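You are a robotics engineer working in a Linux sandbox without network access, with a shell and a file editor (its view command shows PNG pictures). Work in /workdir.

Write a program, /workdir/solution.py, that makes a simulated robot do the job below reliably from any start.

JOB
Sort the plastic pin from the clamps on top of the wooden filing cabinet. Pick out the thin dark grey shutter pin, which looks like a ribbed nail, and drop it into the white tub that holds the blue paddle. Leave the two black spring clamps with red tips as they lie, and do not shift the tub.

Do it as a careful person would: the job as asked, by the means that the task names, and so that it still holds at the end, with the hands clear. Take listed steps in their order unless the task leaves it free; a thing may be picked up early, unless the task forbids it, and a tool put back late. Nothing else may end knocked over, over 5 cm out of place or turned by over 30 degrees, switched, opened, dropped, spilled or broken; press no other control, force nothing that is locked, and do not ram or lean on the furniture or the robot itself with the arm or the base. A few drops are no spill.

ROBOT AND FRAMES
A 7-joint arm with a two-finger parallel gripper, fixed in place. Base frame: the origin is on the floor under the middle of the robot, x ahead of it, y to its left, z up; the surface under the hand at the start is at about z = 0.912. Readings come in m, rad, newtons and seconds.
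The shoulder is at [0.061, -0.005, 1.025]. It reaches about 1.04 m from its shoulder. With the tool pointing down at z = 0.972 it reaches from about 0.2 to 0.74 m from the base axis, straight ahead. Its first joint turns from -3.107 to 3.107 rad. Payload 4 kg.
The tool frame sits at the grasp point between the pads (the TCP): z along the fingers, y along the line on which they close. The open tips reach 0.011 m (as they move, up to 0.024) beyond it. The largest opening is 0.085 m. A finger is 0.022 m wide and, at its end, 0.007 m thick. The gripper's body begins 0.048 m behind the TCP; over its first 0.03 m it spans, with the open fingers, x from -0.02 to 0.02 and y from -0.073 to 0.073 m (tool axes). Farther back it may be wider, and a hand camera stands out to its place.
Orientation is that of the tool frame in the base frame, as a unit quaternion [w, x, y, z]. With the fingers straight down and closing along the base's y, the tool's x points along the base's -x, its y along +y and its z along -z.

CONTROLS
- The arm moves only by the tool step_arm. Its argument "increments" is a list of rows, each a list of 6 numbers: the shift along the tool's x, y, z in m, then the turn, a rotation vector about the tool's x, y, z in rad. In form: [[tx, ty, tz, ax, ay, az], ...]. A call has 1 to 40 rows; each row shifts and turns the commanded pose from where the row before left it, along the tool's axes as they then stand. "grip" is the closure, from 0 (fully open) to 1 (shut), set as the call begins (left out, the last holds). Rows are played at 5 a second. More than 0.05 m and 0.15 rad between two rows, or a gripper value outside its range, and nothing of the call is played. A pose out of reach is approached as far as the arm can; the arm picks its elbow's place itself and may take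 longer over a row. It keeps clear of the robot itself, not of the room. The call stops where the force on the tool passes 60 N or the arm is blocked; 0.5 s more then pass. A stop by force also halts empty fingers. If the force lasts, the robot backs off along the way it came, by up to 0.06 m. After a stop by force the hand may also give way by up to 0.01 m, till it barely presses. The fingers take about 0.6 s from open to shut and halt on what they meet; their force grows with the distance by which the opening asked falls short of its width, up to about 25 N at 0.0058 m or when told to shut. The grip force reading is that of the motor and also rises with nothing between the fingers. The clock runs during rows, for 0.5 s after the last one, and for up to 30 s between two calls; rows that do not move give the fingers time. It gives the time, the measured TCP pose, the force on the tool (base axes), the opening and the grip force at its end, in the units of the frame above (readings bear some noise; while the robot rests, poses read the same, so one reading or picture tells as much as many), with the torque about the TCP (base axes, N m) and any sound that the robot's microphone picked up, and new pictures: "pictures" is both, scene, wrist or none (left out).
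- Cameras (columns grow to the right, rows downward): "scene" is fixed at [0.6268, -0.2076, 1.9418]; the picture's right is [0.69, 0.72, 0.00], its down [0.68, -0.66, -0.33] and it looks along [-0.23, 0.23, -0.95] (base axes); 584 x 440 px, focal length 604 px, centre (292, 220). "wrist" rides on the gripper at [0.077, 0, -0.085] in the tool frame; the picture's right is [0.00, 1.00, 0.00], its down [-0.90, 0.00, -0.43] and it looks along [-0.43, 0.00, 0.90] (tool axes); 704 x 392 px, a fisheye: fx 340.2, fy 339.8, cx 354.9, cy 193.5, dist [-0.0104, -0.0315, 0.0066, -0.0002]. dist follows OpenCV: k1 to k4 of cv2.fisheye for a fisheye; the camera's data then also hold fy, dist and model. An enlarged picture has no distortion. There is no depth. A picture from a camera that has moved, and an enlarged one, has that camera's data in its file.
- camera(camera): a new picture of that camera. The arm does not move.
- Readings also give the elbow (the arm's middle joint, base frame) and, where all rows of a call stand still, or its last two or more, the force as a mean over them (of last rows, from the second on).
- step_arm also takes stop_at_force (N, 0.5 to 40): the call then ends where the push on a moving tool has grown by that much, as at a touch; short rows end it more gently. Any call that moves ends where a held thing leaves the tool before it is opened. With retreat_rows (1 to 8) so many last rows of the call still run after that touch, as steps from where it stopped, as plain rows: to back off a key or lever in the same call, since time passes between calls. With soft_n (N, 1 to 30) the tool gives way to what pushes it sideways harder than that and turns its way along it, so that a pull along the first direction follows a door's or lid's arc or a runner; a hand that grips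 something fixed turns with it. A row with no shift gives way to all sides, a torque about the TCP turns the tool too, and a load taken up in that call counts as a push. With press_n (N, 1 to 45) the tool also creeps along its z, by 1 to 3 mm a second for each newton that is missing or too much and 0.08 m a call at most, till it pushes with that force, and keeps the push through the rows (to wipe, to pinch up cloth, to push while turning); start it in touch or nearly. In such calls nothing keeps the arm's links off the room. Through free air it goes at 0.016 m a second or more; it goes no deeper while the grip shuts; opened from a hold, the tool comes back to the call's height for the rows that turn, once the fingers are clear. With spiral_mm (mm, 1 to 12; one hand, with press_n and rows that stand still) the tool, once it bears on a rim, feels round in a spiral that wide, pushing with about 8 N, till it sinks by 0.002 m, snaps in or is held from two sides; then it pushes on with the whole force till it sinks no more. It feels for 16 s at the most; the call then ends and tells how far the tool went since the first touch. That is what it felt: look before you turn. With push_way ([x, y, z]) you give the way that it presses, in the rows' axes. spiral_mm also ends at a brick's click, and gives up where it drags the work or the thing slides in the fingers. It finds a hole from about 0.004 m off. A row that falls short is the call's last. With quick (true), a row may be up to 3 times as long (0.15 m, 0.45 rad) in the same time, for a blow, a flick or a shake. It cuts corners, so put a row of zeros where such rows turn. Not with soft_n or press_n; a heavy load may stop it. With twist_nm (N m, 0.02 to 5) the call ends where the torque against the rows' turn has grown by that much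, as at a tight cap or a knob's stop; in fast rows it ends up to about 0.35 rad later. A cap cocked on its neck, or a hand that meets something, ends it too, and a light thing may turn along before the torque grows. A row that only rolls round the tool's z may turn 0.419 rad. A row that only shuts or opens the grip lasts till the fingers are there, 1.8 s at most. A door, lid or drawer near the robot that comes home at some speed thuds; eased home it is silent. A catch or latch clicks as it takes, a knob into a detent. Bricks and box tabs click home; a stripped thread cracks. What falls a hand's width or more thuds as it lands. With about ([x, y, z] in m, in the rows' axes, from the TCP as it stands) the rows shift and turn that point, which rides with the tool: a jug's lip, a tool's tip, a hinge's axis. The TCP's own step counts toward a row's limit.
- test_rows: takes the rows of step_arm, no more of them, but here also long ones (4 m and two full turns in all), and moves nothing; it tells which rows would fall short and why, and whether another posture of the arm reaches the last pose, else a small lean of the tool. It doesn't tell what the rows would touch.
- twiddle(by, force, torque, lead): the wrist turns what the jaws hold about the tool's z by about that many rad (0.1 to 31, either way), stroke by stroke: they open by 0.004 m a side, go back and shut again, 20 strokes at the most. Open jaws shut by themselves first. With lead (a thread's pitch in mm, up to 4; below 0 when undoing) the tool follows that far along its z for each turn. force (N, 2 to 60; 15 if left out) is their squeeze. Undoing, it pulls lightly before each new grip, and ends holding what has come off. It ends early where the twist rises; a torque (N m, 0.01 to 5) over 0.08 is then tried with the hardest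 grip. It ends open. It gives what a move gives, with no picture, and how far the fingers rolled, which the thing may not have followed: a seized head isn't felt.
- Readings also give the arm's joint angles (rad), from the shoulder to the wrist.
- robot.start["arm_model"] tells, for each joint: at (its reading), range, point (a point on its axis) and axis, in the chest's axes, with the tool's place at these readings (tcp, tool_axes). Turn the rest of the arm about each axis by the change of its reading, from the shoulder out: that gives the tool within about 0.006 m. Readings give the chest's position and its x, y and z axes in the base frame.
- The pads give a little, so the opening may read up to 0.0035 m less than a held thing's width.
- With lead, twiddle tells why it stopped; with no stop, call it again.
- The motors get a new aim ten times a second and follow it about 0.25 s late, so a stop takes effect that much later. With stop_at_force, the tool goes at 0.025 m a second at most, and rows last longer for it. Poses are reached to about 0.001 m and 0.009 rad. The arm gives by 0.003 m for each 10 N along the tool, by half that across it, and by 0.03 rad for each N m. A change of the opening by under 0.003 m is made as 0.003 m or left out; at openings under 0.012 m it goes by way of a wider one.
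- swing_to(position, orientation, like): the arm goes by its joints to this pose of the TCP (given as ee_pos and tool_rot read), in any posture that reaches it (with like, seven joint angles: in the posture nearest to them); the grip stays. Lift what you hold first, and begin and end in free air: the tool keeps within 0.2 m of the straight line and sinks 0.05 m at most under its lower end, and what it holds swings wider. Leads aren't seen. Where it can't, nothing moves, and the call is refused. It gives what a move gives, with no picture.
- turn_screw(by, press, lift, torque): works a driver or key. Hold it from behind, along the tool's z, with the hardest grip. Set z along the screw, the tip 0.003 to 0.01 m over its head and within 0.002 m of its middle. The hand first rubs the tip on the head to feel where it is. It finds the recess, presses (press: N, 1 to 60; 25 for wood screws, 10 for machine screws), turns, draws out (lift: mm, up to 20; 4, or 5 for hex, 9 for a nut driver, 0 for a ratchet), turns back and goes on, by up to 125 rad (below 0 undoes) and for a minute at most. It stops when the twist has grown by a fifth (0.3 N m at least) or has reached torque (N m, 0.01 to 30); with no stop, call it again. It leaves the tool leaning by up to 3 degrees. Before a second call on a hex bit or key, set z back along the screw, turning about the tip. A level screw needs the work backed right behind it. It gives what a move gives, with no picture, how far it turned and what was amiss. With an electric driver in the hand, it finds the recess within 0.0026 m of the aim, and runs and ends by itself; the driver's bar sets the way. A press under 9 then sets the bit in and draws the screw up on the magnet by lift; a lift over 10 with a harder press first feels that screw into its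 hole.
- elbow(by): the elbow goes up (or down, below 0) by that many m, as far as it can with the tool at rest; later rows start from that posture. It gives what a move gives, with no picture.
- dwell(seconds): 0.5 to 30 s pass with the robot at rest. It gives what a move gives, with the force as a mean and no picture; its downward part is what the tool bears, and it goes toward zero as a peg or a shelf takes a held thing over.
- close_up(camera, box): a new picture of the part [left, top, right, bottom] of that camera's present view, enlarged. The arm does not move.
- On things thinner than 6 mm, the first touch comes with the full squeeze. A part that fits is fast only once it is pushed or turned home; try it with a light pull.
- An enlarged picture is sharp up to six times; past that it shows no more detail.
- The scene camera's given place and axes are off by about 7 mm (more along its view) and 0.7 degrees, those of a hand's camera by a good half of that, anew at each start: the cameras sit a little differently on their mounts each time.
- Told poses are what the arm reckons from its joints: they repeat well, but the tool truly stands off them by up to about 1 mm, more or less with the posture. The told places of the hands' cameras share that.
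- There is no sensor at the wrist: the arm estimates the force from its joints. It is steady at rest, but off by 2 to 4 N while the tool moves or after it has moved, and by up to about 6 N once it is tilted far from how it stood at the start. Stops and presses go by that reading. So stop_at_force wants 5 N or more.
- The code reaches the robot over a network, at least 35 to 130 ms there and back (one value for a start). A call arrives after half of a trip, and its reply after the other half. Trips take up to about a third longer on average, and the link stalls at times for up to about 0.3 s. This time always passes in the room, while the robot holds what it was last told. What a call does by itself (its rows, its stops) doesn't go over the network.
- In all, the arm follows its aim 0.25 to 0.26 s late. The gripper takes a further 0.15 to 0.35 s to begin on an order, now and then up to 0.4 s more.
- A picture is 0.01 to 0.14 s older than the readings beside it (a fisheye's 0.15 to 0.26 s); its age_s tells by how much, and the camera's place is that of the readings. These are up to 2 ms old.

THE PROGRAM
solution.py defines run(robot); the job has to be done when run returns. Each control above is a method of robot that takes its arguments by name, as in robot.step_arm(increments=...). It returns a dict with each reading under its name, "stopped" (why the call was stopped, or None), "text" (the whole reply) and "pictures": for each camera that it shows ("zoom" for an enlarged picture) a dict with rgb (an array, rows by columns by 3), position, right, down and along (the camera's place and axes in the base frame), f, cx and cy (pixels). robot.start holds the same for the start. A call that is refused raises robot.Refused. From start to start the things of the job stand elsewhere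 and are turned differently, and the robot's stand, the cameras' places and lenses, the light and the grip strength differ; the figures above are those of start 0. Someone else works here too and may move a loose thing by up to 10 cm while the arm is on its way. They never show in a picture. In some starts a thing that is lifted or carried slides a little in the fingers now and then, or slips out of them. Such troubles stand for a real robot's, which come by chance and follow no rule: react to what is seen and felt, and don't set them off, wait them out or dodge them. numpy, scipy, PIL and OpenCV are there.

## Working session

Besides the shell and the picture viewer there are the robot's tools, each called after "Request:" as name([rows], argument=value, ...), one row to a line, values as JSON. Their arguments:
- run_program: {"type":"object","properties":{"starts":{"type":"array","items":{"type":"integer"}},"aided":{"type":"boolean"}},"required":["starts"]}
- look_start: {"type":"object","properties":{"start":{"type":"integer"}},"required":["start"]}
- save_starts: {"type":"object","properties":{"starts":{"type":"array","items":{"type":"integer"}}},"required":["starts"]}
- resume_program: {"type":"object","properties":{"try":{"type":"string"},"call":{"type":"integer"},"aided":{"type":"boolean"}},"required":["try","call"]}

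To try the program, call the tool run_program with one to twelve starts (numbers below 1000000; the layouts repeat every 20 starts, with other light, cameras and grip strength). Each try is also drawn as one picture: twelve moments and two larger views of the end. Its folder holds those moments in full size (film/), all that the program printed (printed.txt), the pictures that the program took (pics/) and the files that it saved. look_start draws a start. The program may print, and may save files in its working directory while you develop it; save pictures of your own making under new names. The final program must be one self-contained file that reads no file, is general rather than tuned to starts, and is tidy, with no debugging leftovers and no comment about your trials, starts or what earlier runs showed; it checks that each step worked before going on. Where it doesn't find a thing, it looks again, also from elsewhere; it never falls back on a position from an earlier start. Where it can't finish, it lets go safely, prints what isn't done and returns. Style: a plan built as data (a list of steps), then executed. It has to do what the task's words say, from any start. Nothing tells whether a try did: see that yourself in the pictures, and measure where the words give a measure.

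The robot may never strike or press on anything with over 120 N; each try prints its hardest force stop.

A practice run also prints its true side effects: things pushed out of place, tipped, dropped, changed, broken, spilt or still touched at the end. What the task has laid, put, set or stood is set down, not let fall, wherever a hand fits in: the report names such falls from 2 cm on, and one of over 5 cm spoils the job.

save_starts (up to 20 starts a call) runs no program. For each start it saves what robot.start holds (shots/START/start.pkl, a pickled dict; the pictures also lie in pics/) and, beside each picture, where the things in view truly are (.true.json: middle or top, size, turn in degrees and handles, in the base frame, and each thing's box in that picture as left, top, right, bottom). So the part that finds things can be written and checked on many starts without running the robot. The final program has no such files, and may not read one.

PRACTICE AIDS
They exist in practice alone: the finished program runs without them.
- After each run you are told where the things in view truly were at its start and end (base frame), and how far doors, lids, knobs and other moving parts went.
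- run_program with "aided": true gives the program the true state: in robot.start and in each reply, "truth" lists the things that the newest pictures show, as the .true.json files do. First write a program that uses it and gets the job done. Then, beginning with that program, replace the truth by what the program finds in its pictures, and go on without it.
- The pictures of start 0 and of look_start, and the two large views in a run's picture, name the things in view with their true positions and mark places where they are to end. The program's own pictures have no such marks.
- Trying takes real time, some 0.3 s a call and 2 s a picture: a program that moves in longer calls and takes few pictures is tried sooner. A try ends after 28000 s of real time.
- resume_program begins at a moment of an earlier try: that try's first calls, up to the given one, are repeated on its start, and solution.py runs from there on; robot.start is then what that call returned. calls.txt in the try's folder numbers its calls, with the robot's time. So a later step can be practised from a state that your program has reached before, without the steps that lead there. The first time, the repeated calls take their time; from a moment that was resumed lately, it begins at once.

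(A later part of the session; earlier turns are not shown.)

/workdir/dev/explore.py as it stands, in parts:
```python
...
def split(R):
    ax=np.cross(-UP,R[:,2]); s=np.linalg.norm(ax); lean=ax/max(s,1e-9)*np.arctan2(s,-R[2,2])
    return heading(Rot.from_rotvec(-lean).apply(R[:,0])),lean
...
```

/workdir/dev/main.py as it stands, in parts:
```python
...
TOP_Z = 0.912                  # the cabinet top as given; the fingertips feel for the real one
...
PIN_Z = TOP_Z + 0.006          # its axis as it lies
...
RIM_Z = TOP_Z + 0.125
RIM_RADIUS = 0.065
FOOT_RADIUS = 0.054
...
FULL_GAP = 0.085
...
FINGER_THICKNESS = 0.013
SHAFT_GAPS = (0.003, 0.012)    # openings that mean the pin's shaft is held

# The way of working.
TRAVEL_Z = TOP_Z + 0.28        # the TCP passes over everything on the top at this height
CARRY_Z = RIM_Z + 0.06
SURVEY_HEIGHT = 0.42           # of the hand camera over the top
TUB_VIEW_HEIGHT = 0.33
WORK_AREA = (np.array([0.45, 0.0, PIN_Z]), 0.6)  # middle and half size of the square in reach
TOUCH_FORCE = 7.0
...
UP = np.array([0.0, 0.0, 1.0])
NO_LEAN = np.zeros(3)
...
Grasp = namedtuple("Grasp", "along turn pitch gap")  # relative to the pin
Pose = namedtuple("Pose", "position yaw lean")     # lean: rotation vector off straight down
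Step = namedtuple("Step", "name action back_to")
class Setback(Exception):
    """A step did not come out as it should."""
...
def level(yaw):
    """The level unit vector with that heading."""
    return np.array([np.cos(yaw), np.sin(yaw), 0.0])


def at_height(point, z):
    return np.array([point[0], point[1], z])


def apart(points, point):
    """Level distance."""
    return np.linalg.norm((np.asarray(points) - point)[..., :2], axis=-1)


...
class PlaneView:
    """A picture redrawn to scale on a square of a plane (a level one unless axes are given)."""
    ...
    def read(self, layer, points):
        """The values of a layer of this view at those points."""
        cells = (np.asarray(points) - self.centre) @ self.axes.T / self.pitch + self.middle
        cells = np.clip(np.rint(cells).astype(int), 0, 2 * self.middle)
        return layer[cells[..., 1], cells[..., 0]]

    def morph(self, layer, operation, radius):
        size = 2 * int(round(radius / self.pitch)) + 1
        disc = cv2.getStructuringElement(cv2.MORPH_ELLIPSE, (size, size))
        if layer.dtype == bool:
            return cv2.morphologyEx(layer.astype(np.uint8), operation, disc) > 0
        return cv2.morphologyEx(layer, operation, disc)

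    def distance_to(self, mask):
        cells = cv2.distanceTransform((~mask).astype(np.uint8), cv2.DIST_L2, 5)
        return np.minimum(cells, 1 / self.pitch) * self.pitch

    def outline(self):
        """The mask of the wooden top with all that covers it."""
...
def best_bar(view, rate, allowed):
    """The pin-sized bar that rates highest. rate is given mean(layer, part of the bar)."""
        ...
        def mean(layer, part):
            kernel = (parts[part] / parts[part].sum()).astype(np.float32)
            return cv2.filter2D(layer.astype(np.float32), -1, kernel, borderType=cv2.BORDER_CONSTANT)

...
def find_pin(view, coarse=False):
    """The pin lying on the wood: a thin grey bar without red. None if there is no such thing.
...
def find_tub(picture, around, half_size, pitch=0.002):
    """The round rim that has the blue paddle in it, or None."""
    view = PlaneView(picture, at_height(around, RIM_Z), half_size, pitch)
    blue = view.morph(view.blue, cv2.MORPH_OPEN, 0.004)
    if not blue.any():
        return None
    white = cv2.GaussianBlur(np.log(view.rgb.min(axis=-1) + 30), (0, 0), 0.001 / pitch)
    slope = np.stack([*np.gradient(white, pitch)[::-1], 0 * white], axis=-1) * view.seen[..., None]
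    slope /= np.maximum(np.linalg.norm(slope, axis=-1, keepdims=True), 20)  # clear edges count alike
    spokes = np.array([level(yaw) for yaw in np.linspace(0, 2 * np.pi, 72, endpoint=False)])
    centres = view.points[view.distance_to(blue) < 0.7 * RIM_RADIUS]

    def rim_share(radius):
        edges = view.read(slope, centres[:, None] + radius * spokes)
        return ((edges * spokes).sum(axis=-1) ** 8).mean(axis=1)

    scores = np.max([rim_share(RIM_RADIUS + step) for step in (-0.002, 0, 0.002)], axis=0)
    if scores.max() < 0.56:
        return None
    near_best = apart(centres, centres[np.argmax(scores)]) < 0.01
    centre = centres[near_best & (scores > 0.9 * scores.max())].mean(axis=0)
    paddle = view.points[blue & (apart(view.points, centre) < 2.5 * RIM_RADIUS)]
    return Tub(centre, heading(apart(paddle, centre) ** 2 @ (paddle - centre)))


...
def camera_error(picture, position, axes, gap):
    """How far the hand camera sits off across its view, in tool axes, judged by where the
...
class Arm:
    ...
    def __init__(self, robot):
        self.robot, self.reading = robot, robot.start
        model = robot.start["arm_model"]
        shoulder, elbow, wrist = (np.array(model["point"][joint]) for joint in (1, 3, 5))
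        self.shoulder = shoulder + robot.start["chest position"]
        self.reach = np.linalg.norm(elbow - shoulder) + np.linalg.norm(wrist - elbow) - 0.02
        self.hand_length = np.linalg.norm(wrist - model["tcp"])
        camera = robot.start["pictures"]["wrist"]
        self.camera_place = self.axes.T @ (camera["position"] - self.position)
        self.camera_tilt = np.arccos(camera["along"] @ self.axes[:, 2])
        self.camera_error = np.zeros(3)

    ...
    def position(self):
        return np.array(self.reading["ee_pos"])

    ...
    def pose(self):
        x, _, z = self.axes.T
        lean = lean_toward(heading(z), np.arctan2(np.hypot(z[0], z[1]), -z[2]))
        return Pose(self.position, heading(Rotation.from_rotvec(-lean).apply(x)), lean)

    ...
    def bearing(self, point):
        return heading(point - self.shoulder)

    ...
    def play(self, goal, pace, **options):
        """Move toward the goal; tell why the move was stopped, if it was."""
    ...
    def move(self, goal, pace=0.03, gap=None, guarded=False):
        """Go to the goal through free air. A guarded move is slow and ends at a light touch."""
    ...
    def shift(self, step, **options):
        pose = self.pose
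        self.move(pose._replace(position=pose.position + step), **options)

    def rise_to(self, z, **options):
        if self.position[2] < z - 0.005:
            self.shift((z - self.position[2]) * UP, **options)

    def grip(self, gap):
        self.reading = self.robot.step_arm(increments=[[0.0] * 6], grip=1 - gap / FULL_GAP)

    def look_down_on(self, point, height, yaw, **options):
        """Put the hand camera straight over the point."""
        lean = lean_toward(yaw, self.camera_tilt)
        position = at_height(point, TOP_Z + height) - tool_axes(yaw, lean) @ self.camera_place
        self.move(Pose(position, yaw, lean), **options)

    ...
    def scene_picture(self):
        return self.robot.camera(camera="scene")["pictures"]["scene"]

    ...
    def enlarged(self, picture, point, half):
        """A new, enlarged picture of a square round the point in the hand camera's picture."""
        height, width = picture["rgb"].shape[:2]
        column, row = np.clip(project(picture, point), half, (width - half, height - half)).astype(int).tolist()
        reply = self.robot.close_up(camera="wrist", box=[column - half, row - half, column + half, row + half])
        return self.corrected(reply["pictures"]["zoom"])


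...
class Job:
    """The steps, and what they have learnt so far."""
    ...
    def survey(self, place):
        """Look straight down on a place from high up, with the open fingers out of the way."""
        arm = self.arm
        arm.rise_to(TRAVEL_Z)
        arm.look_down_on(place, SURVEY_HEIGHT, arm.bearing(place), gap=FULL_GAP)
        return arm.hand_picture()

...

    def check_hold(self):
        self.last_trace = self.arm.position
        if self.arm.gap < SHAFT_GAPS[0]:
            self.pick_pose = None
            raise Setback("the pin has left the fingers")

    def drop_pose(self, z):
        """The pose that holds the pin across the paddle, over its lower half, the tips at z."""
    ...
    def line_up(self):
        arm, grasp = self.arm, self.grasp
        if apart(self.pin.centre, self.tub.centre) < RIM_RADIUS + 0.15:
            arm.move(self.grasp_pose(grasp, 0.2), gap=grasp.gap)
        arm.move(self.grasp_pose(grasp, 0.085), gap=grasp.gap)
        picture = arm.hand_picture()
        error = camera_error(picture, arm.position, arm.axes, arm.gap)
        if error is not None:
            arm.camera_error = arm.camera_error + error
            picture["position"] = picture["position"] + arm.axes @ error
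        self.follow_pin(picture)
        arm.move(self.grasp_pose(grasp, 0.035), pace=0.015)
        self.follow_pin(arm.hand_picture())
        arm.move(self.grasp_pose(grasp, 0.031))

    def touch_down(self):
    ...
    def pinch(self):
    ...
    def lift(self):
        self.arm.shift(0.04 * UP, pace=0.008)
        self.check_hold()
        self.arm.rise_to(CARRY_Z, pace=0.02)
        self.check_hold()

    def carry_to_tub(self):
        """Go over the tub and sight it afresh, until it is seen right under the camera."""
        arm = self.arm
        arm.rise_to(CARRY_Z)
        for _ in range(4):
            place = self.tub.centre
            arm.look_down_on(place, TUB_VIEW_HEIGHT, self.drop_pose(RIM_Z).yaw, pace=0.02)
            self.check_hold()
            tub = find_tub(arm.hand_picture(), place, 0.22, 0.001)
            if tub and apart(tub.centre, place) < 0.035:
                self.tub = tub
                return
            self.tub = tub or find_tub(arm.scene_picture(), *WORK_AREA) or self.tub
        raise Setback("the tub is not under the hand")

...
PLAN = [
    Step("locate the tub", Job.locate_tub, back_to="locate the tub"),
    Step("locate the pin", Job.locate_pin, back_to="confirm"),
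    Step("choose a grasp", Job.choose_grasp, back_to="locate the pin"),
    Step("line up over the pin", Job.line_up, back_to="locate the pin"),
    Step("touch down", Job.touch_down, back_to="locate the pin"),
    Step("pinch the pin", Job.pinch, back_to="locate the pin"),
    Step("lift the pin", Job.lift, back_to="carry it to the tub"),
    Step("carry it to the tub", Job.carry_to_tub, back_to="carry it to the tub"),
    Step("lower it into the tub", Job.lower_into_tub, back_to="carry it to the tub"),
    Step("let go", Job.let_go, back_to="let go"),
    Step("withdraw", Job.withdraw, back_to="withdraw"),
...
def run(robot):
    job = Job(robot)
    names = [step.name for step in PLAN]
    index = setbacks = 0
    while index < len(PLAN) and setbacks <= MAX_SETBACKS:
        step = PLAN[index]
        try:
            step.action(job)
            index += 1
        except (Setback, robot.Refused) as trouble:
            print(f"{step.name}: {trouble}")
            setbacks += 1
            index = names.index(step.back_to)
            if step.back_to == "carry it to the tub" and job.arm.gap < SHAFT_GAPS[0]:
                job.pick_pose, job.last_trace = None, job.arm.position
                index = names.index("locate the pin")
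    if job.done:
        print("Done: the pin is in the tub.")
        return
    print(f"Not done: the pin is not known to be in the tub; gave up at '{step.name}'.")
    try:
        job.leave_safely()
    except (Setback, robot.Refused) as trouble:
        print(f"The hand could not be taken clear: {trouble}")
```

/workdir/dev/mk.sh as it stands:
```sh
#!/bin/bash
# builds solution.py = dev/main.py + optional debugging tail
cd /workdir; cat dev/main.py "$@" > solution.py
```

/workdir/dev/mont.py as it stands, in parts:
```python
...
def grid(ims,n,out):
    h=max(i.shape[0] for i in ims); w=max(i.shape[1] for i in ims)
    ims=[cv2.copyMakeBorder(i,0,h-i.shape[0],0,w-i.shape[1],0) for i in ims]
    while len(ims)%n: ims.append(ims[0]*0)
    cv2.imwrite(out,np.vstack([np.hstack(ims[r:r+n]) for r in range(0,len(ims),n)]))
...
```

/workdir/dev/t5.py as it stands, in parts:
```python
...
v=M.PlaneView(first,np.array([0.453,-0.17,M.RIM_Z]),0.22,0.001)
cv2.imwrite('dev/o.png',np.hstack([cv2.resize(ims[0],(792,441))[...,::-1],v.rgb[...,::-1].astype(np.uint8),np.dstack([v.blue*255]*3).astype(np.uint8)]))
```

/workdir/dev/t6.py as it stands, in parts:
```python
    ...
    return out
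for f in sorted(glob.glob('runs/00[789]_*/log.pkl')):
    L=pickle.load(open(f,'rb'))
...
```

```bash
cd /workdir; cat dev/mont.py; cat > dev/t7.py <<'E'
import sys,pickle,glob,numpy as np,cv2
sys.path.insert(0,'dev')
from main import *
ims=[]
for f in sorted(glob.glob('runs/00[789]_*/log.pkl')):
    L=pickle.load(open(f,'rb'))
    w=[o['pictures']['wrist'] for s,n,k,o,l in L if s=='confirm' and n=='camera'][-1]
    z=[o['pictures']['zoom'] for s,n,k,o,l in L if s=='confirm' and n=='close_up'][-1]
    tub=find_tub(w,w['position'],0.22)
    view = PlaneView(z, at_height(tub.centre, TOP_Z + 0.018), RIM_RADIUS + 0.02)
    shade = np.log(view.rgb.max(axis=-1) + 5)
    dark = np.minimum(view.morph(shade, cv2.MORPH_BLACKHAT, 0.007), 0.5)
    bar = best_bar(view, lambda mean: mean(dark, "core") - np.maximum(mean(dark, "left"), mean(dark, "right")), apart(view.points, tub.centre) < FOOT_RADIUS - 0.012)
    im=cv2.resize(np.clip(view.rgb*1.5,0,255).astype(np.uint8),(250,250))[...,::-1].copy()
    cv2.putText(im,'%s %.2f'%(f.split('start')[1].split('/')[0],bar.score),(3,14),0,0.5,(0,255,0),1)
    ims.append(im)
cv2.imwrite('dev/o.png',np.vstack([np.hstack(ims[i:i+6]) for i in range(0,30,6)]))
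E
python dev/t7.py
```

```text
import pickle,sys,cv2,numpy as np,glob
def grid(ims,n,out):
    h=max(i.shape[0] for i in ims); w=max(i.shape[1] for i in ims)
    ims=[cv2.copyMakeBorder(i,0,h-i.shape[0],0,w-i.shape[1],0) for i in ims]
    while len(ims)%n: ims.append(ims[0]*0)
    cv2.imwrite(out,np.vstack([np.hstack(ims[r:r+n]) for r in range(0,len(ims),n)]))
if __name__=='__main__':
    ims=[]
    for s in (1,10,12,2):
        L={t:r for t,r,_ in pickle.load(open(f'runs/006_start{s}/log.pkl','rb'))}
        for t in ('survey_z','hover_z','check_z'):
            ims.append(cv2.resize(L[t]['pictures']['zoom']['rgb'][...,::-1],(400,400),interpolation=cv2.INTER_AREA))
        ims.append(cv2.resize(L['tub_w']['pictures']['wrist']['rgb'][:,155:555,::-1],(400,400)))
    grid(ims,4,'/tmp/a.png')
```

View /workdir/dev/o.png

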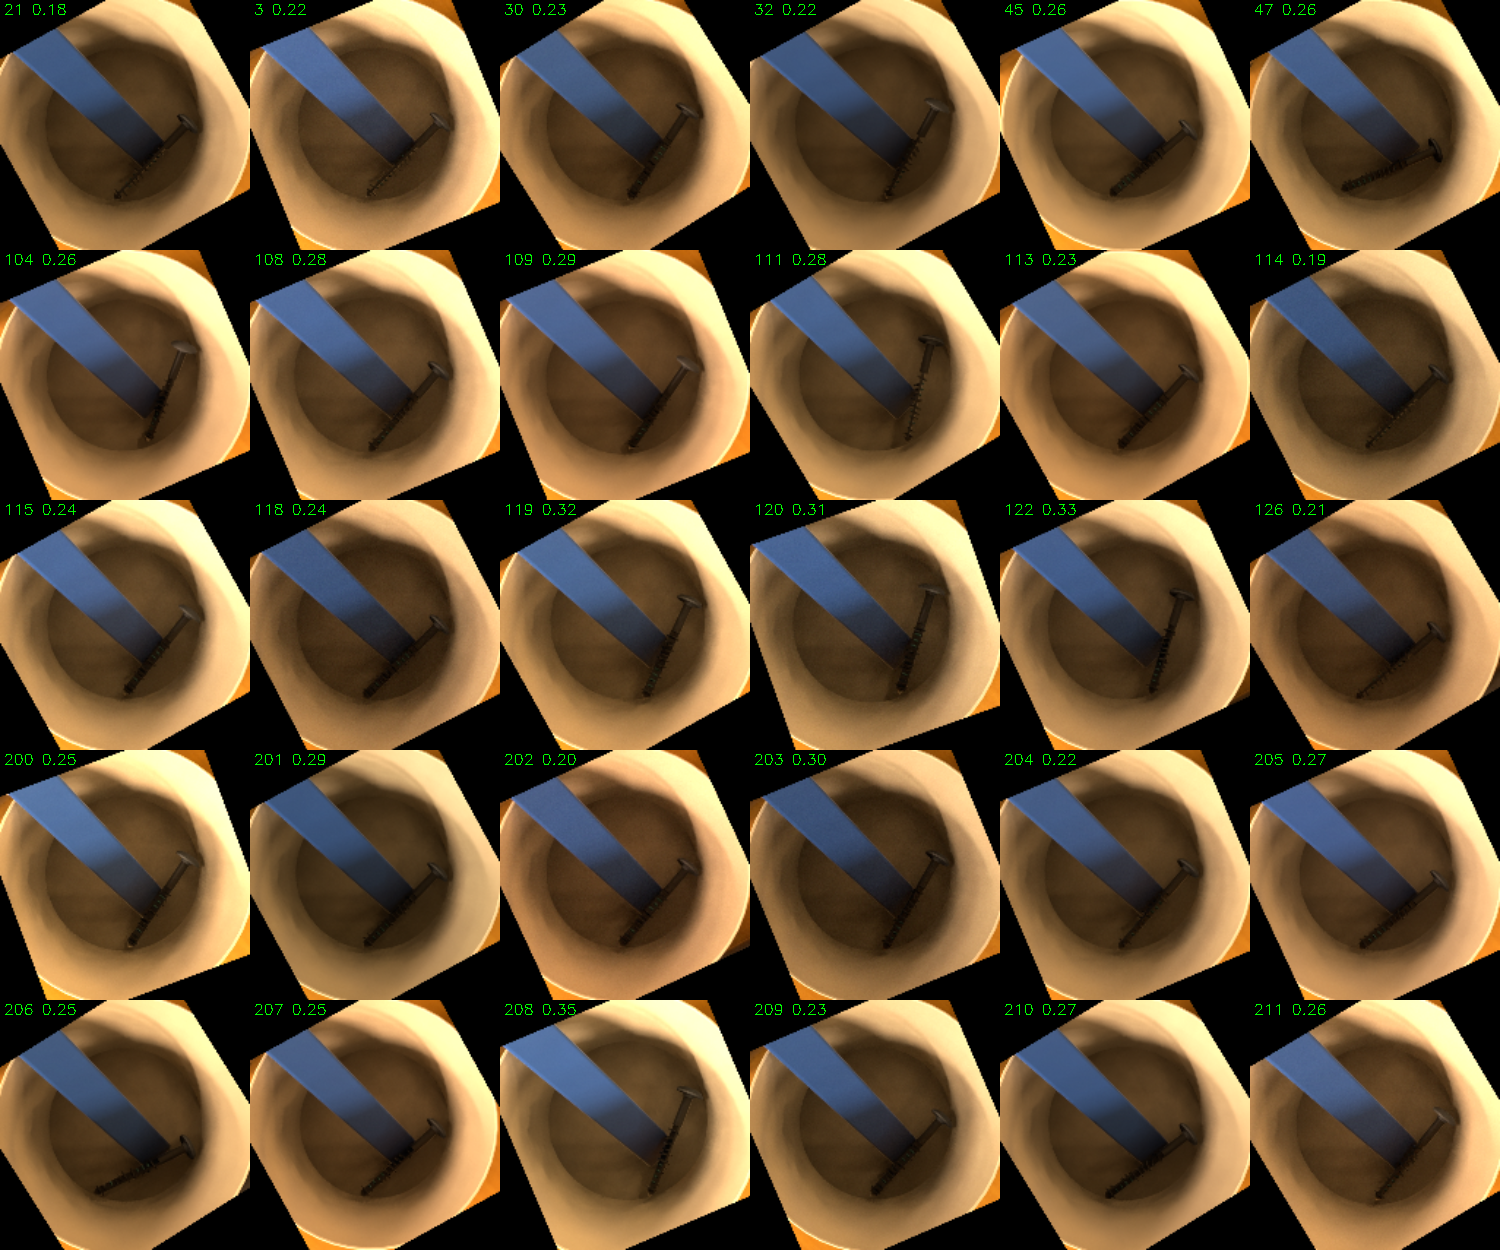

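```bash
cd /workdir; cp dev/main.py dev/main_v1.py; python - <<'E'
s=open('dev/main.py').read()
def rep(a,b):
    global s
    assert s.count(a)==1,(s.count(a),a)
    s=s.replace(a,b)
rep('''    scores = np.max([rim_share(RIM_RADIUS + step) for step in (-0.002, 0, 0.002)], axis=0)
''','''    doubt = 0.002 + RIM_RADIUS * CAMERA_DEPTH_ERROR / (view.eye[2] - RIM_Z)
    sizes = RIM_RADIUS + np.linspace(-doubt, doubt, 2 * int(np.ceil(doubt / 0.002)) + 1)
    scores = np.max([rim_share(size) for size in sizes], axis=0)
''')
rep('''SHAFT_GAPS = (0.003, 0.012)    # openings that mean the pin's shaft is held
''','''SHAFT_GAPS = (0.003, 0.012)    # openings that mean the pin's shaft is held
CAMERA_DEPTH_ERROR = 0.025     # how far a camera may sit off along its view
''')
rep('''    def check_hold(self):
        self.last_trace = self.arm.position
        if self.arm.gap < SHAFT_GAPS[0]:
            self.pick_pose = None
            raise Setback("the pin has left the fingers")

''','')
rep('''        self.arm.shift(0.04 * UP, pace=0.008)
        self.check_hold()
        self.arm.rise_to(CARRY_Z, pace=0.02)
        self.check_hold()
''','''        self.arm.shift(0.04 * UP, pace=0.008)

    def check_hold(self):
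        self.arm.grip(0.0)
        if self.arm.gap < SHAFT_GAPS[0]:
            self.pick_pose, self.last_trace = None, self.arm.position
            raise Setback("the pin has left the fingers")
''')
rep('''        arm.rise_to(CARRY_Z)
        for _ in range(4):
            place = self.tub.centre
            arm.look_down_on(place, TUB_VIEW_HEIGHT, self.drop_pose(RIM_Z).yaw, pace=0.02)
            self.check_hold()
''','''        arm.rise_to(CARRY_Z, pace=0.02)
        for height in TUB_VIEW_HEIGHTS:
            place = self.tub.centre
            arm.look_down_on(place, height, self.drop_pose(RIM_Z).yaw, pace=0.02)
''')
rep('TUB_VIEW_HEIGHT = 0.33\n','TUB_VIEW_HEIGHTS = (0.33, 0.36, 0.39, 0.42)\n')
rep('''pace=0.015)
        self.check_hold()
        self.arm.move(self.drop_pose(RIM_Z - 0.032)''','''pace=0.015)
        self.arm.move(self.drop_pose(RIM_Z - 0.032)''')
rep('''    Step("lift the pin", Job.lift, back_to="carry it to the tub"),
    Step("carry it to the tub", Job.carry_to_tub, back_to="carry it to the tub"),
    Step("lower it into the tub", Job.lower_into_tub, back_to="carry it to the tub"),
''','''    Step("lift the pin", Job.lift, back_to="check the hold"),
    Step("check the hold", Job.check_hold, back_to="locate the pin"),
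    Step("carry it to the tub", Job.carry_to_tub, back_to="check the hold"),
    Step("lower it into the tub", Job.lower_into_tub, back_to="check the hold"),
    Step("check it is still held", Job.check_hold, back_to="withdraw"),
''')
rep('''            if step.back_to == "carry it to the tub" and job.arm.gap < SHAFT_GAPS[0]:
                job.pick_pose, job.last_trace = None, job.arm.position
                index = names.index("locate the pin")
''','')
open('dev/main.py','w').write(s)
E
cat > dev/stage.py <<'E'


# ---- development wrapper: stages slips and moves (run aided)
import pickle as _pk, zlib as _zl
_run = run
_LOG = []
_STEP = ['']
_S = {}
class _Spy:
    def __init__(s, r): s._r = r; s.start = r.start; s.Refused = r.Refused; s.last = r.start; s.rows = 0
    def raw(s, n, **k):
        o = getattr(s._r, n)(**k)
        if 'ee_pos' in o: s.last = o
        _LOG.append((_STEP[0], n, k, o, s.last)); return o
    def __getattr__(s, n):
        def g(**k):
            if n == 'step_arm' and _S.get('slip') and _STEP[0] in ('lift the pin', 'carry it to the tub', 'lower it into the tub'):
                rows = k['increments']; length = np.cumsum(np.linalg.norm(np.array(rows)[:, :3], axis=1)) + s.rows
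                if length[-1] > _S['slip']:
                    cut = int(np.argmax(length > _S['slip'])) + 1; _S['slip'] = None
                    s.raw(n, **dict(k, increments=rows[:cut]))
                    s.raw(n, increments=[[0] * 6], grip=0.8)
                    o = dict(s.raw(n, increments=[[0] * 6], grip=1.0)); o['stopped'] = 'STAGED slip'
                    print('  staged slip in', _STEP[0], 'at', np.round(o['ee_pos'], 3), 'gap', o['finger_gap'])
                    return o
                s.rows = length[-1]
            return s.raw(n, **k)
        return g
def _truth(spy, name):
    out = []
    for _, n, k, o, _ in [('', '', {}, spy.start, None)] + _LOG:
        t = [t for t in o.get('truth', []) if t['name'] == name]
        if len(t) >= max(1, len(out)): out = t
    return out
def _move_pin(job):
    import copy
    spy = job.arm.robot; rng = _S['rng']; keep = job.arm.pose; _STEP[0] = 'stage'
    j = copy.copy(job); j.arm = copy.copy(job.arm); arm = j.arm
    scene = PlaneView(arm.scene_picture(), *WORK_AREA, 0.004); edge = scene.distance_to(~scene.outline())
    clamps = [np.array(t['centre']) for t in _truth(spy, 'spring clamp')]
    for _ in range(10000):
        d, yaw = _S['place'](rng, job, clamps)
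        if scene.read(edge, d) > 0.05 and all(apart(d, c) > _S.get('off', 0.085) for c in clamps): break
    j.line_up(); j.touch_down(); j.pinch(); z = arm.position[2]; lean = arm.pose.lean
    arm.rise_to(CARRY_Z if apart(d, job.tub.centre) < 0.22 else TOP_Z + 0.09)
    if np.cos(yaw - arm.bearing(d)) < -0.5: yaw += np.pi
    d = at_height(d, arm.position[2]); arm.move(Pose(d, yaw, NO_LEAN))
    arm.play(Pose(at_height(d, z + _S.get('drop', 0.002)), yaw, NO_LEAN), 0.01, stop_at_force=7); arm.grip(0.02); arm.rise_to(TRAVEL_Z)
    arm.move(keep, gap=FULL_GAP); job.arm.reading = arm.reading
    spy.camera(camera='wrist'); t = _truth(spy, 'mangled pin')[0]
    print('  staged move to', np.round(t['centre'], 3), t['yaw'], 'aimed', np.round(d[:2], 3))
def _wrapstep(st):
    def act(job):
        _STEP[0] = st.name; st.action(job)
        if st.name == 'locate the tub' and _S.pop('empty', None):
            _STEP[0] = 'empty'; p = job.survey(job.tub.centre); t = find_tub(p, job.tub.centre, 0.22); job.arm.enlarged(p, at_height(t.centre, TOP_Z), 66)
        if st.name == 'choose a grasp':
            print('  grasp', np.round(job.grasp, 3), 'pin', np.round(job.pin.centre[:2], 3), round(np.degrees(job.pin.yaw)), 't', job.arm.reading['time_s'])
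            if _S.pop('move', None): _move_pin(job)
    return st._replace(action=act)
PLAN[:] = [_wrapstep(s) for s in PLAN]
def run(robot):
    spy = _Spy(robot)
    _S['rng'] = rng = np.random.default_rng(_zl.crc32(robot.start['pictures']['scene']['rgb'].tobytes()))
    _scenario(rng)
    try: _run(spy)
    finally: _pk.dump([('start', 'start', {}, robot.start, robot.start)] + _LOG, open('log.pkl', 'wb'))
E
cat > dev/sc_slip.py <<'E'
def _scenario(rng):
    _S['slip'] = rng.uniform(0.01, 0.52); _S['empty'] = True
E
cat > dev/sc_move.py <<'E'
def _scenario(rng):
    _S['move'] = True
    _S['place'] = lambda rng, job, clamps: (job.pin.centre + rng.uniform(0.05, 0.1) * level(rng.uniform(0, 7)), rng.uniform(-np.pi, np.pi))
E
dev/mk.sh dev/stage.py dev/sc_slip.py; python -c "import ast;ast.parse(open('solution.py').read())"
```

```text
(no output)
```

Request:
run_program(starts=[300,301,302,303,304,306,308,317], aided=true)

```text
start 300: the program ran to its end; ended at 67 s after 49 calls; force stops 0; side effects: none; picture: runs/010_start300/film.png
truly, at the start (base frame, m): mangled pin middle [0.633, 0.026, 0.918], turned 135.0 degrees; old compound tub middle [0.417, -0.134, 0.975], turned -155.0 degrees; spring clamp middle [0.636, 0.221, 0.925], turned 81.0 degrees; spring clamp middle [0.504, 0.083, 0.924], turned 54.0 degrees; cordless drill middle [0.322, -0.222, 1.023], turned 140.0 degrees; plastic paint paddle middle [0.396, -0.156, 1.002], turned 134.0 degrees; cordless drill middle [0.275, -0.339, 1.023], turned 127.0 degrees; tape measure middle [0.637, -0.283, 0.945], turned 135.0 degrees
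truly, at the end (base frame, m): mangled pin middle [0.437, -0.11, 0.93], turned 52.0 degrees; old compound tub middle [0.417, -0.134, 0.975], turned -155.0 degrees; spring clamp middle [0.636, 0.221, 0.925], turned 81.0 degrees; spring clamp middle [0.504, 0.083, 0.924], turned 54.0 degrees; plastic paint paddle middle [0.395, -0.156, 1.002], turned 134.0 degrees; cordless drill middle [0.322, -0.222, 1.023], turned 140.0 degrees; cordless drill middle [0.275, -0.339, 1.023], turned 127.0 degrees; tape measure middle [0.637, -0.283, 0.945], turned 135.0 degrees
truly, parts that move: upper side filing cabinet drawer slides from 0 (shut) to 313 (open) mm: 0 at the start, 0 to 0 on the way, 0 at the end
  grasp [0.    0.    0.    0.032] pin [0.634 0.027] 44 t 10.5
  staged slip in carry it to the tub at [0.602 0.009 1.102] gap 0.0
carry it to the tub: the arm was STAGED slip
check the hold: the pin has left the fingers
  grasp [0.    0.    0.    0.032] pin [ 0.619 -0.024] 17 t 34.0
Done: the pin is in the tub.

start 301: the program ran to its end; ended at 142 s after 89 calls; force stops 0; side effects: none; picture: runs/010_start301/film.png
truly, at the start (base frame, m): mangled pin middle [0.633, -0.045, 0.918], turned 135.0 degrees; old compound tub middle [0.417, -0.205, 0.975], turned -155.0 degrees; spring clamp middle [0.514, -0.064, 0.925], turned 151.0 degrees; spring clamp middle [0.721, -0.129, 0.924], turned 123.0 degrees; cordless drill middle [0.322, -0.293, 1.023], turned 140.0 degrees; plastic paint paddle middle [0.396, -0.227, 1.002], turned 134.0 degrees; cordless drill middle [0.275, -0.41, 1.023], turned 127.0 degrees
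truly, at the end (base frame, m): mangled pin middle [0.44, -0.182, 0.931], turned -148.0 degrees; old compound tub middle [0.417, -0.205, 0.975], turned -155.0 degrees; spring clamp middle [0.514, -0.064, 0.925], turned 151.0 degrees; spring clamp middle [0.721, -0.129, 0.924], turned 123.0 degrees; plastic paint paddle middle [0.396, -0.227, 1.001], turned 134.0 degrees; cordless drill middle [0.322, -0.293, 1.023], turned 140.0 degrees; cordless drill middle [0.275, -0.41, 1.023], turned 127.0 degrees; tape measure middle [0.637, -0.353, 0.945], turned 135.0 degrees
  grasp [0.008 0.    0.    0.032] pin [ 0.634 -0.048] 44 t 10.7
  staged slip in carry it to the tub at [ 0.442 -0.146  1.123] gap 0.0
carry it to the tub: the arm was STAGED slip
check the hold: the pin has left the fingers
  grasp [-0.016  3.142 -0.5    0.032] pin [ 0.536 -0.233] 87 t 39.1
line up over the pin: the pin is no longer under the hand
  grasp [-0.016  3.142 -0.5    0.032] pin [ 0.536 -0.234] 87 t 51.6
line up over the pin: the pin is no longer under the hand
  grasp [-0.02   3.142 -0.5    0.032] pin [ 0.537 -0.234] 87 t 64.3
line up over the pin: the pin is no longer under the hand
  grasp [-0.016  3.142 -0.5    0.032] pin [ 0.536 -0.233] 87 t 76.8
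line up over the pin: the pin is no longer under the hand
  grasp [-0.016  3.142 -0.5    0.032] pin [ 0.536 -0.234] 87 t 89.3
line up over the pin: the pin is no longer under the hand
  grasp [ 0.    -0.6   -0.5    0.032] pin [ 0.536 -0.234] 87 t 103.9
Done: the pin is in the tub.

start 302: the program ran to its end; ended at 73 s after 49 calls; force stops 0; side effects: none; picture: runs/010_start302/film.png
truly, at the start (base frame, m): mangled pin middle [0.704, -0.045, 0.918], turned 135.0 degrees; old compound tub middle [0.488, -0.205, 0.975], turned -155.0 degrees; spring clamp middle [0.74, 0.16, 0.925], turned -32.0 degrees; spring clamp middle [0.575, -0.101, 0.924], turned -32.0 degrees
truly, at the end (base frame, m): mangled pin middle [0.5, -0.175, 0.931], turned 132.0 degrees; old compound tub middle [0.488, -0.205, 0.975], turned -155.0 degrees; spring clamp middle [0.74, 0.16, 0.925], turned -32.0 degrees; spring clamp middle [0.575, -0.101, 0.924], turned -32.0 degrees; plastic paint paddle middle [0.466, -0.227, 1.002], turned 135.0 degrees; cordless drill middle [0.392, -0.293, 1.023], turned 140.0 degrees; cordless drill middle [0.346, -0.41, 1.023], turned 127.0 degrees; tape measure middle [0.707, -0.353, 0.945], turned 135.0 degrees
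  grasp [0.    0.    0.    0.032] pin [ 0.703 -0.045] 44 t 12.1
  staged slip in carry it to the tub at [ 0.689 -0.052  1.1  ] gap 0.0
carry it to the tub: the arm was STAGED slip
check the hold: the pin has left the fingers
  grasp [0.    0.    0.    0.032] pin [ 0.718 -0.051] 66 t 36.9
Done: the pin is in the tub.

start 303: the program ran to its end; ended at 90 s after 54 calls; force stops 0; side effects: none; picture: runs/010_start303/film.png
truly, at the start (base frame, m): mangled pin middle [0.668, -0.009, 0.918], turned 135.0 degrees; old compound tub middle [0.453, -0.17, 0.975], turned -155.0 degrees; spring clamp middle [0.955, 0.019, 0.925], turned 117.0 degrees; spring clamp middle [0.56, 0.057, 0.925], turned -124.0 degrees; plastic paint paddle middle [0.431, -0.191, 1.002], turned 134.0 degrees; cordless drill middle [0.357, -0.257, 1.023], turned 140.0 degrees; cordless drill middle [0.31, -0.375, 1.023], turned 127.0 degrees
truly, at the end (base frame, m): mangled pin middle [0.473, -0.145, 0.932], turned -94.0 degrees; old compound tub middle [0.452, -0.17, 0.975], turned -155.0 degrees; spring clamp middle [0.955, 0.019, 0.925], turned 117.0 degrees; spring clamp middle [0.56, 0.057, 0.925], turned -124.0 degrees; plastic paint paddle middle [0.431, -0.192, 1.002], turned 135.0 degrees; cordless drill middle [0.357, -0.257, 1.023], turned 140.0 degrees; cordless drill middle [0.31, -0.375, 1.023], turned 127.0 degrees; tape measure middle [0.672, -0.318, 0.945], turned 135.0 degrees
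  grasp [0.    0.    0.    0.032] pin [ 0.67 -0.01] 44 t 12.2
check the hold: the pin has left the fingers
  grasp [0.    0.    0.    0.032] pin [ 0.664 -0.012] 56 t 31.5
  staged slip in carry it to the tub at [ 0.429 -0.138  1.134] gap 0.0
carry it to the tub: the arm was STAGED slip
check the hold: the pin has left the fingers
locate the pin: the pin is nowhere in sight on the top
Done: the pin is in the tub.

start 304: the program ran to its end; ended at 75 s after 52 calls; force stops 0; side effects: none; picture: runs/010_start304/film.png
truly, at the start (base frame, m): mangled pin middle [0.668, -0.009, 0.918], turned 135.0 degrees; old compound tub middle [0.453, -0.17, 0.975], turned -155.0 degrees; spring clamp middle [0.963, 0.022, 0.925], turned 168.0 degrees; spring clamp middle [0.741, -0.189, 0.924], turned -142.0 degrees; plastic paint paddle middle [0.431, -0.191, 1.002], turned 134.0 degrees; cordless drill middle [0.357, -0.257, 1.023], turned 140.0 degrees
truly, at the end (base frame, m): mangled pin middle [0.471, -0.144, 0.929], turned -133.0 degrees; old compound tub middle [0.453, -0.17, 0.975], turned -155.0 degrees; spring clamp middle [0.963, 0.022, 0.925], turned 168.0 degrees; spring clamp middle [0.741, -0.189, 0.924], turned -142.0 degrees; plastic paint paddle middle [0.431, -0.191, 1.002], turned 134.0 degrees; cordless drill middle [0.357, -0.257, 1.023], turned 140.0 degrees; cordless drill middle [0.31, -0.375, 1.023], turned 127.0 degrees; tape measure middle [0.672, -0.318, 0.945], turned 135.0 degrees
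  grasp [0.    0.    0.    0.032] pin [ 0.666 -0.004] 44 t 11.8
  staged slip in carry it to the tub at [ 0.47  -0.107  1.126] gap 0.0
carry it to the tub: the arm was STAGED slip
check the hold: the pin has left the fingers
  grasp [0.    0.    0.    0.032] pin [ 0.482 -0.056] 79 t 38.2
Done: the pin is in the tub.

start 306: the program ran to its end; ended at 67 s after 50 calls; force stops 0; side effects: none; picture: runs/010_start306/film.png
truly, at the start (base frame, m): mangled pin middle [0.668, -0.08, 0.918], turned 135.0 degrees; old compound tub middle [0.453, -0.24, 0.975], turned -155.0 degrees; spring clamp middle [0.827, -0.17, 0.925], turned 170.0 degrees; spring clamp middle [0.556, -0.148, 0.924], turned -60.0 degrees; plastic paint paddle middle [0.431, -0.262, 1.002], turned 134.0 degrees; cordless drill middle [0.357, -0.328, 1.023], turned 140.0 degrees; cordless drill middle [0.31, -0.445, 1.023], turned 127.0 degrees
truly, at the end (base frame, m): mangled pin middle [0.479, -0.223, 0.931], turned 27.0 degrees; old compound tub middle [0.453, -0.24, 0.975], turned -155.0 degrees; spring clamp middle [0.827, -0.17, 0.925], turned 170.0 degrees; spring clamp middle [0.556, -0.148, 0.924], turned -60.0 degrees; plastic paint paddle middle [0.431, -0.262, 1.002], turned 134.0 degrees; cordless drill middle [0.357, -0.328, 1.023], turned 140.0 degrees; cordless drill middle [0.31, -0.445, 1.023], turned 127.0 degrees; tape measure middle [0.672, -0.389, 0.945], turned 135.0 degrees
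  grasp [0.    0.    0.    0.032] pin [ 0.67  -0.078] 44 t 10.2
  staged slip in carry it to the tub at [ 0.606 -0.112  1.106] gap 0.0
carry it to the tub: the arm was STAGED slip
check the hold: the pin has left the fingers
  grasp [0.    0.    0.    0.032] pin [ 0.623 -0.112] 8 t 34.0
Done: the pin is in the tub.

start 308: the program ran to its end; ended at 59 s after 36 calls; force stops 0; side effects: none; picture: runs/010_start308/film.png
truly, at the start (base frame, m): mangled pin middle [0.668, -0.009, 0.918], turned 135.0 degrees; old compound tub middle [0.453, -0.17, 0.975], turned -155.0 degrees; spring clamp middle [0.664, 0.122, 0.925], turned 25.0 degrees; spring clamp middle [0.832, -0.008, 0.924], turned -157.0 degrees; plastic paint paddle middle [0.431, -0.191, 1.002], turned 134.0 degrees; cordless drill middle [0.357, -0.257, 1.023], turned 140.0 degrees
truly, at the end (base frame, m): mangled pin middle [0.476, -0.148, 0.928], turned 48.0 degrees; old compound tub middle [0.453, -0.17, 0.975], turned -155.0 degrees; spring clamp middle [0.664, 0.122, 0.925], turned 25.0 degrees; spring clamp middle [0.832, -0.008, 0.924], turned -157.0 degrees; plastic paint paddle middle [0.431, -0.191, 1.002], turned 135.0 degrees; cordless drill middle [0.357, -0.257, 1.023], turned 140.0 degrees; cordless drill middle [0.31, -0.375, 1.023], turned 127.0 degrees; tape measure middle [0.672, -0.318, 0.945], turned 135.0 degrees
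truly, parts that move: upper side filing cabinet drawer slides from 0 (shut) to 313 (open) mm: 0 at the start, 0 to 0 on the way, 0 at the end
  grasp [0.    0.    0.    0.032] pin [ 0.674 -0.004] 44 t 12.9
  staged slip in carry it to the tub at [ 0.418 -0.155  1.131] gap 0.0
carry it to the tub: the arm was STAGED slip
check the hold: the pin has left the fingers
locate the pin: the pin is nowhere in sight on the top
Done: the pin is in the tub.

start 317: the program ran to its end; ended at 71 s after 49 calls; force stops 0; side effects: none; picture: runs/010_start317/film.png
truly, at the start (base frame, m): mangled pin middle [0.633, 0.026, 0.918], turned 135.0 degrees; old compound tub middle [0.417, -0.134, 0.975], turned -155.0 degrees; spring clamp middle [0.764, 0.283, 0.925], turned 15.0 degrees; spring clamp middle [0.507, -0.045, 0.924], turned -45.0 degrees; cordless drill middle [0.322, -0.222, 1.023], turned 140.0 degrees; plastic paint paddle middle [0.396, -0.156, 1.002], turned 134.0 degrees; cordless drill middle [0.275, -0.339, 1.023], turned 127.0 degrees; tape measure middle [0.637, -0.283, 0.945], turned 135.0 degrees
truly, at the end (base frame, m): mangled pin middle [0.44, -0.113, 0.928], turned 42.0 degrees; old compound tub middle [0.417, -0.134, 0.975], turned -155.0 degrees; spring clamp middle [0.764, 0.283, 0.925], turned 15.0 degrees; spring clamp middle [0.507, -0.045, 0.924], turned -45.0 degrees; plastic paint paddle middle [0.395, -0.156, 1.002], turned 134.0 degrees; cordless drill middle [0.322, -0.222, 1.023], turned 140.0 degrees; cordless drill middle [0.275, -0.339, 1.023], turned 127.0 degrees; tape measure middle [0.637, -0.283, 0.945], turned 135.0 degrees
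truly, parts that move: upper side filing cabinet drawer slides from 0 (shut) to 313 (open) mm: 0 at the start, 0 to 0 on the way, 0 at the end
  grasp [0.    0.    0.    0.032] pin [0.633 0.025] 44 t 10.9
  staged slip in carry it to the tub at [0.619 0.018 1.1  ] gap 0.0
carry it to the tub: the arm was STAGED slip
check the hold: the pin has left the fingers
  grasp [0.    0.    0.    0.032] pin [0.615 0.023] 42 t 35.9
Done: the pin is in the tub.
```

```bash
cd /workdir; cat > dev/t8.py <<'E'
import sys,pickle,glob,numpy as np,cv2
sys.path.insert(0,'dev')
from main import *
from mont import grid
L=pickle.load(open('runs/010_start303/log.pkl','rb'))
for s,n,k,o,l in L[:26]:
    t=[t for t in o.get('truth',[]) if t['name']=='mangled pin']
    print(s,n,len(k.get('increments',[])),k.get('grip'),o.get('time_s'),o.get('ee_pos'),o.get('finger_gap'),o.get('finger_force'),o.get('stopped'),t[0]['centre'] if t else '')
for s,n,k,o,l in L[:26]:
    if s in('lift the pin','check the hold'): print(o['text'])
L=pickle.load(open('runs/010_start301/log.pkl','rb'))
ims=[o['pictures']['wrist']['rgb'][...,::-1] for s,n,k,o,l in L if s.startswith('line up') and n=='camera']
z=[o['pictures']['zoom']['rgb'][...,::-1] for s,n,k,o,l in L if s.startswith('locate the pin') and n=='close_up']
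print(len(ims))
grid([cv2.resize(z[1],(392,392)),ims[2],ims[-2],ims[-1]],2,'dev/o.png')
E
python dev/t8.py
```

```text
start start 0 None 0.0 [0.3766, 0.0007, 1.2273] 0.0852 0.1 None [0.668, -0.009, 0.918]
locate the tub camera 0 None None None None None None [0.668, -0.009, 0.918]
empty step_arm 33 0.0 7.5 [0.4214, -0.1487, 1.2232] 0.0852 0.0 None [0.668, -0.009, 0.918]
empty camera 0 None None None None None None [0.668, -0.009, 0.918]
empty close_up 0 None None None None None None [0.668, -0.009, 0.918]
locate the pin camera 0 None None None None None None [0.668, -0.009, 0.918]
locate the pin step_arm 9 0.0 12.2 [0.6409, -0.0046, 1.2212] 0.0852 0.0 None [0.668, -0.009, 0.918]
locate the pin camera 0 None None None None None None [0.668, -0.009, 0.918]
locate the pin close_up 0 None None None None None None [0.668, -0.009, 0.918]
line up over the pin step_arm 9 0.6235294117647059 17.0 [0.6706, -0.01, 1.0217] 0.0316 0.2 None [0.668, -0.009, 0.918]
line up over the pin camera 0 None None None None None None [0.668, -0.009, 0.918]
line up over the pin step_arm 4 None 18.8 [0.6702, -0.0052, 0.9699] 0.0316 0.0 None [0.668, -0.009, 0.918]
line up over the pin camera 0 None None None None None None [0.668, -0.009, 0.918]
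line up over the pin step_arm 1 None 19.9 [0.6705, -0.0076, 0.9661] 0.0316 0.1 None [0.668, -0.009, 0.918]
touch down step_arm 11 None 22.7 [0.6703, -0.0079, 0.9354] 0.0316 0.0 stopped in row 11: the force on the tool changed by as much as was asked; the commanded pose now lies on the row's line, as far along as the tool got [0.668, -0.009, 0.918]
touch down step_arm 1 None 23.5 [0.6705, -0.0079, 0.9364] 0.0316 0.0 None [0.668, -0.009, 0.918]
pinch the pin step_arm 1 1.0 24.7 [0.6705, -0.0079, 0.9364] 0.0068 20.8 None [0.669, -0.01, 0.919]
lift the pin step_arm 6 None 26.5 [0.6704, -0.0079, 0.9766] 0.0 17.2 None [0.662, -0.011, 0.919]
check the hold step_arm 1 1.0 27.0 [0.6705, -0.0077, 0.9764] 0.0 16.9 stopped in row 1: the held thing left the tool; the commanded pose is now the measured one [0.662, -0.011, 0.918]
locate the pin step_arm 8 None 29.3 [0.6705, -0.0081, 1.1916] 0.0 17.1 None [0.662, -0.011, 0.918]
locate the pin step_arm 8 0.0 31.5 [0.6374, -0.0067, 1.2221] 0.0852 0.0 None [0.662, -0.011, 0.918]
locate the pin camera 0 None None None None None None [0.662, -0.011, 0.918]
locate the pin close_up 0 None None None None None None [0.662, -0.011, 0.918]
line up over the pin step_arm 10 0.6235294117647059 36.4 [0.6634, -0.0119, 1.0206] 0.0325 0.0 None [0.662, -0.011, 0.918]
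line up over the pin camera 0 None None None None None None [0.662, -0.011, 0.918]
line up over the pin step_arm 4 None 38.2 [0.6648, -0.0081, 0.9707] 0.0325 0.0 None [0.662, -0.011, 0.918]
time_s: 26.5
ee_pos: [0.6704, -0.0079, 0.9766]
tool_rot: [-0.002, 0.925, 0.38, -0.003]
wrist_force: [0.0, -0.8, -1.4]
ft_torque: [0.0, -0.04, 0.09]
finger_gap: 0.0
finger_force: 17.2
joint angles: [0.209, 0.826, 0.581, 0.901, -0.417, 1.518, 1.016]
elbow: [0.366, 0.0589, 1.3068]
joints allow a turn about the tool's z of: [4.363, -2.269]
chest position: [-0.0, 0.0001, 1.0249]
chest axes: [[1.0, 0.0, 0.0], [0.0, 1.0, 0.0], [0.0, 0.0, 1.0]]
time_s: 27.0
ee_pos: [0.6705, -0.0077, 0.9764]
tool_rot: [-0.002, 0.925, 0.38, -0.003]
wrist_force: [-0.3, -0.8, -1.2]
mean force: [-0.18, -0.74, -1.27]
ft_torque: [0.01, -0.08, 0.1]
finger_gap: 0.0
finger_force: 16.9
joint angles: [0.211, 0.826, 0.581, 0.901, -0.417, 1.517, 1.016]
elbow: [0.366, 0.0589, 1.3068]
joints allow a turn about the tool's z of: [4.363, -2.269]
chest position: [-0.0, 0.0001, 1.0249]
chest axes: [[1.0, 0.0, 0.0], [0.0, 1.0, 0.0], [0.0, 0.0, 1.0]]
stopped in row 1: the held thing left the tool; the commanded pose is now the measured one
10
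```

View /workdir/dev/o.png

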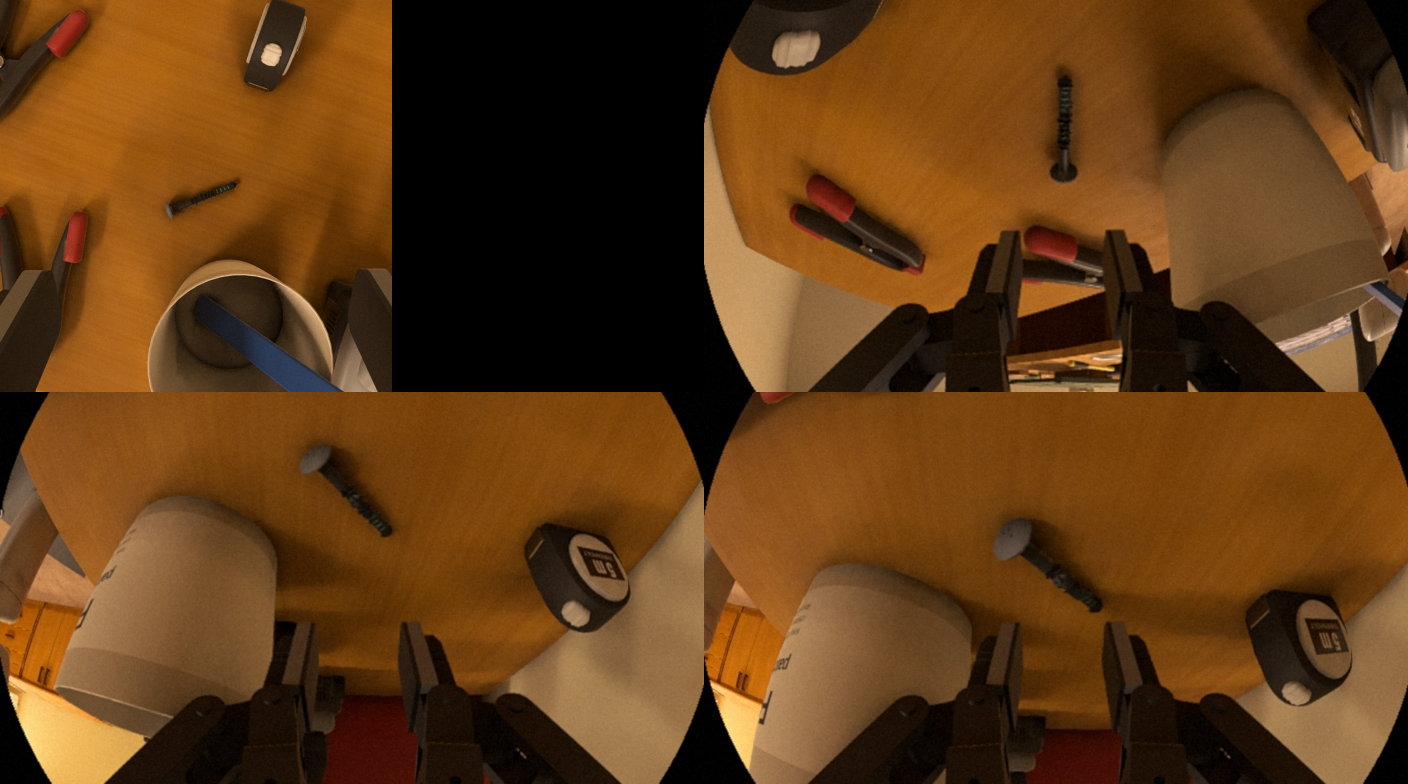

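```bash
cd /workdir; cat > dev/t9.py <<'E'
import sys,pickle,glob,numpy as np,cv2
sys.path.insert(0,'dev')
from main import *
from mont import grid
L=pickle.load(open('runs/010_start301/log.pkl','rb'))
ims=[]
for s,n,k,o,l in L:
    if s.startswith('line up') and n=='camera':
        p=o['pictures']['wrist']; w,x,y,z=l['tool_rot']; A=Rotation.from_quat([x,y,z,w]).as_matrix()
        t=[t for t in o['truth'] if t['name']=='mangled pin'][0]
        e=camera_error(p,np.array(l['ee_pos']),A,l['finger_gap'])
        v=PlaneView(p,at_height(t['centre'],PIN_Z),0.08); f=find_pin(v)
        print(t['centre'],None if e is None else np.round(e*1000,1),f, np.round(p['position'],3))
        ims.append(np.hstack([v.rgb[...,::-1].astype(np.uint8),np.dstack([v.wood*255,v.outline()*100,v.red*255]).astype(np.uint8)]))
grid(ims,4,'dev/o.png')
E
python dev/t9.py
```

```text
[0.633, -0.045, 0.918] None Pin(centre=array([ 0.63485059, -0.04485059,  0.918     ]), yaw=np.float64(0.7764092582353873), score=0.9947916865348816) [0.696 0.01  1.106]
[0.633, -0.045, 0.918] [ 1.4 -1.6  0.9] Pin(centre=array([ 0.63509145, -0.04609145,  0.918     ]), yaw=np.float64(0.7729327230051435), score=1.0) [0.695 0.014 1.055]
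[0.536, -0.232, 0.918] None None [ 0.528 -0.369  1.059]
[0.536, -0.232, 0.918] None None [ 0.528 -0.37   1.06 ]
[0.536, -0.232, 0.918] None None [ 0.529 -0.373  1.061]
[0.536, -0.232, 0.918] None None [ 0.528 -0.37   1.059]
[0.536, -0.232, 0.918] None Pin(centre=array([ 0.53294177, -0.23599525,  0.918     ]), yaw=np.float64(1.5012502411850306), score=0.37059053778648376) [ 0.528 -0.369  1.06 ]
[0.536, -0.232, 0.918] None None [ 0.524 -0.372  1.01 ]
[0.536, -0.232, 0.918] [ 0.7 -1.6  0.4] Pin(centre=array([ 0.53818549, -0.23101734,  0.918     ]), yaw=np.float64(1.5244639149009411), score=0.8721758723258972) [ 0.609 -0.14   1.06 ]
[0.536, -0.232, 0.918] [ 1.1 -1.6  0.7] Pin(centre=array([ 0.53703455, -0.23099997,  0.918     ]), yaw=np.float64(1.5707955944710452), score=0.6797372102737427) [ 0.609 -0.135  1.01 ]
```

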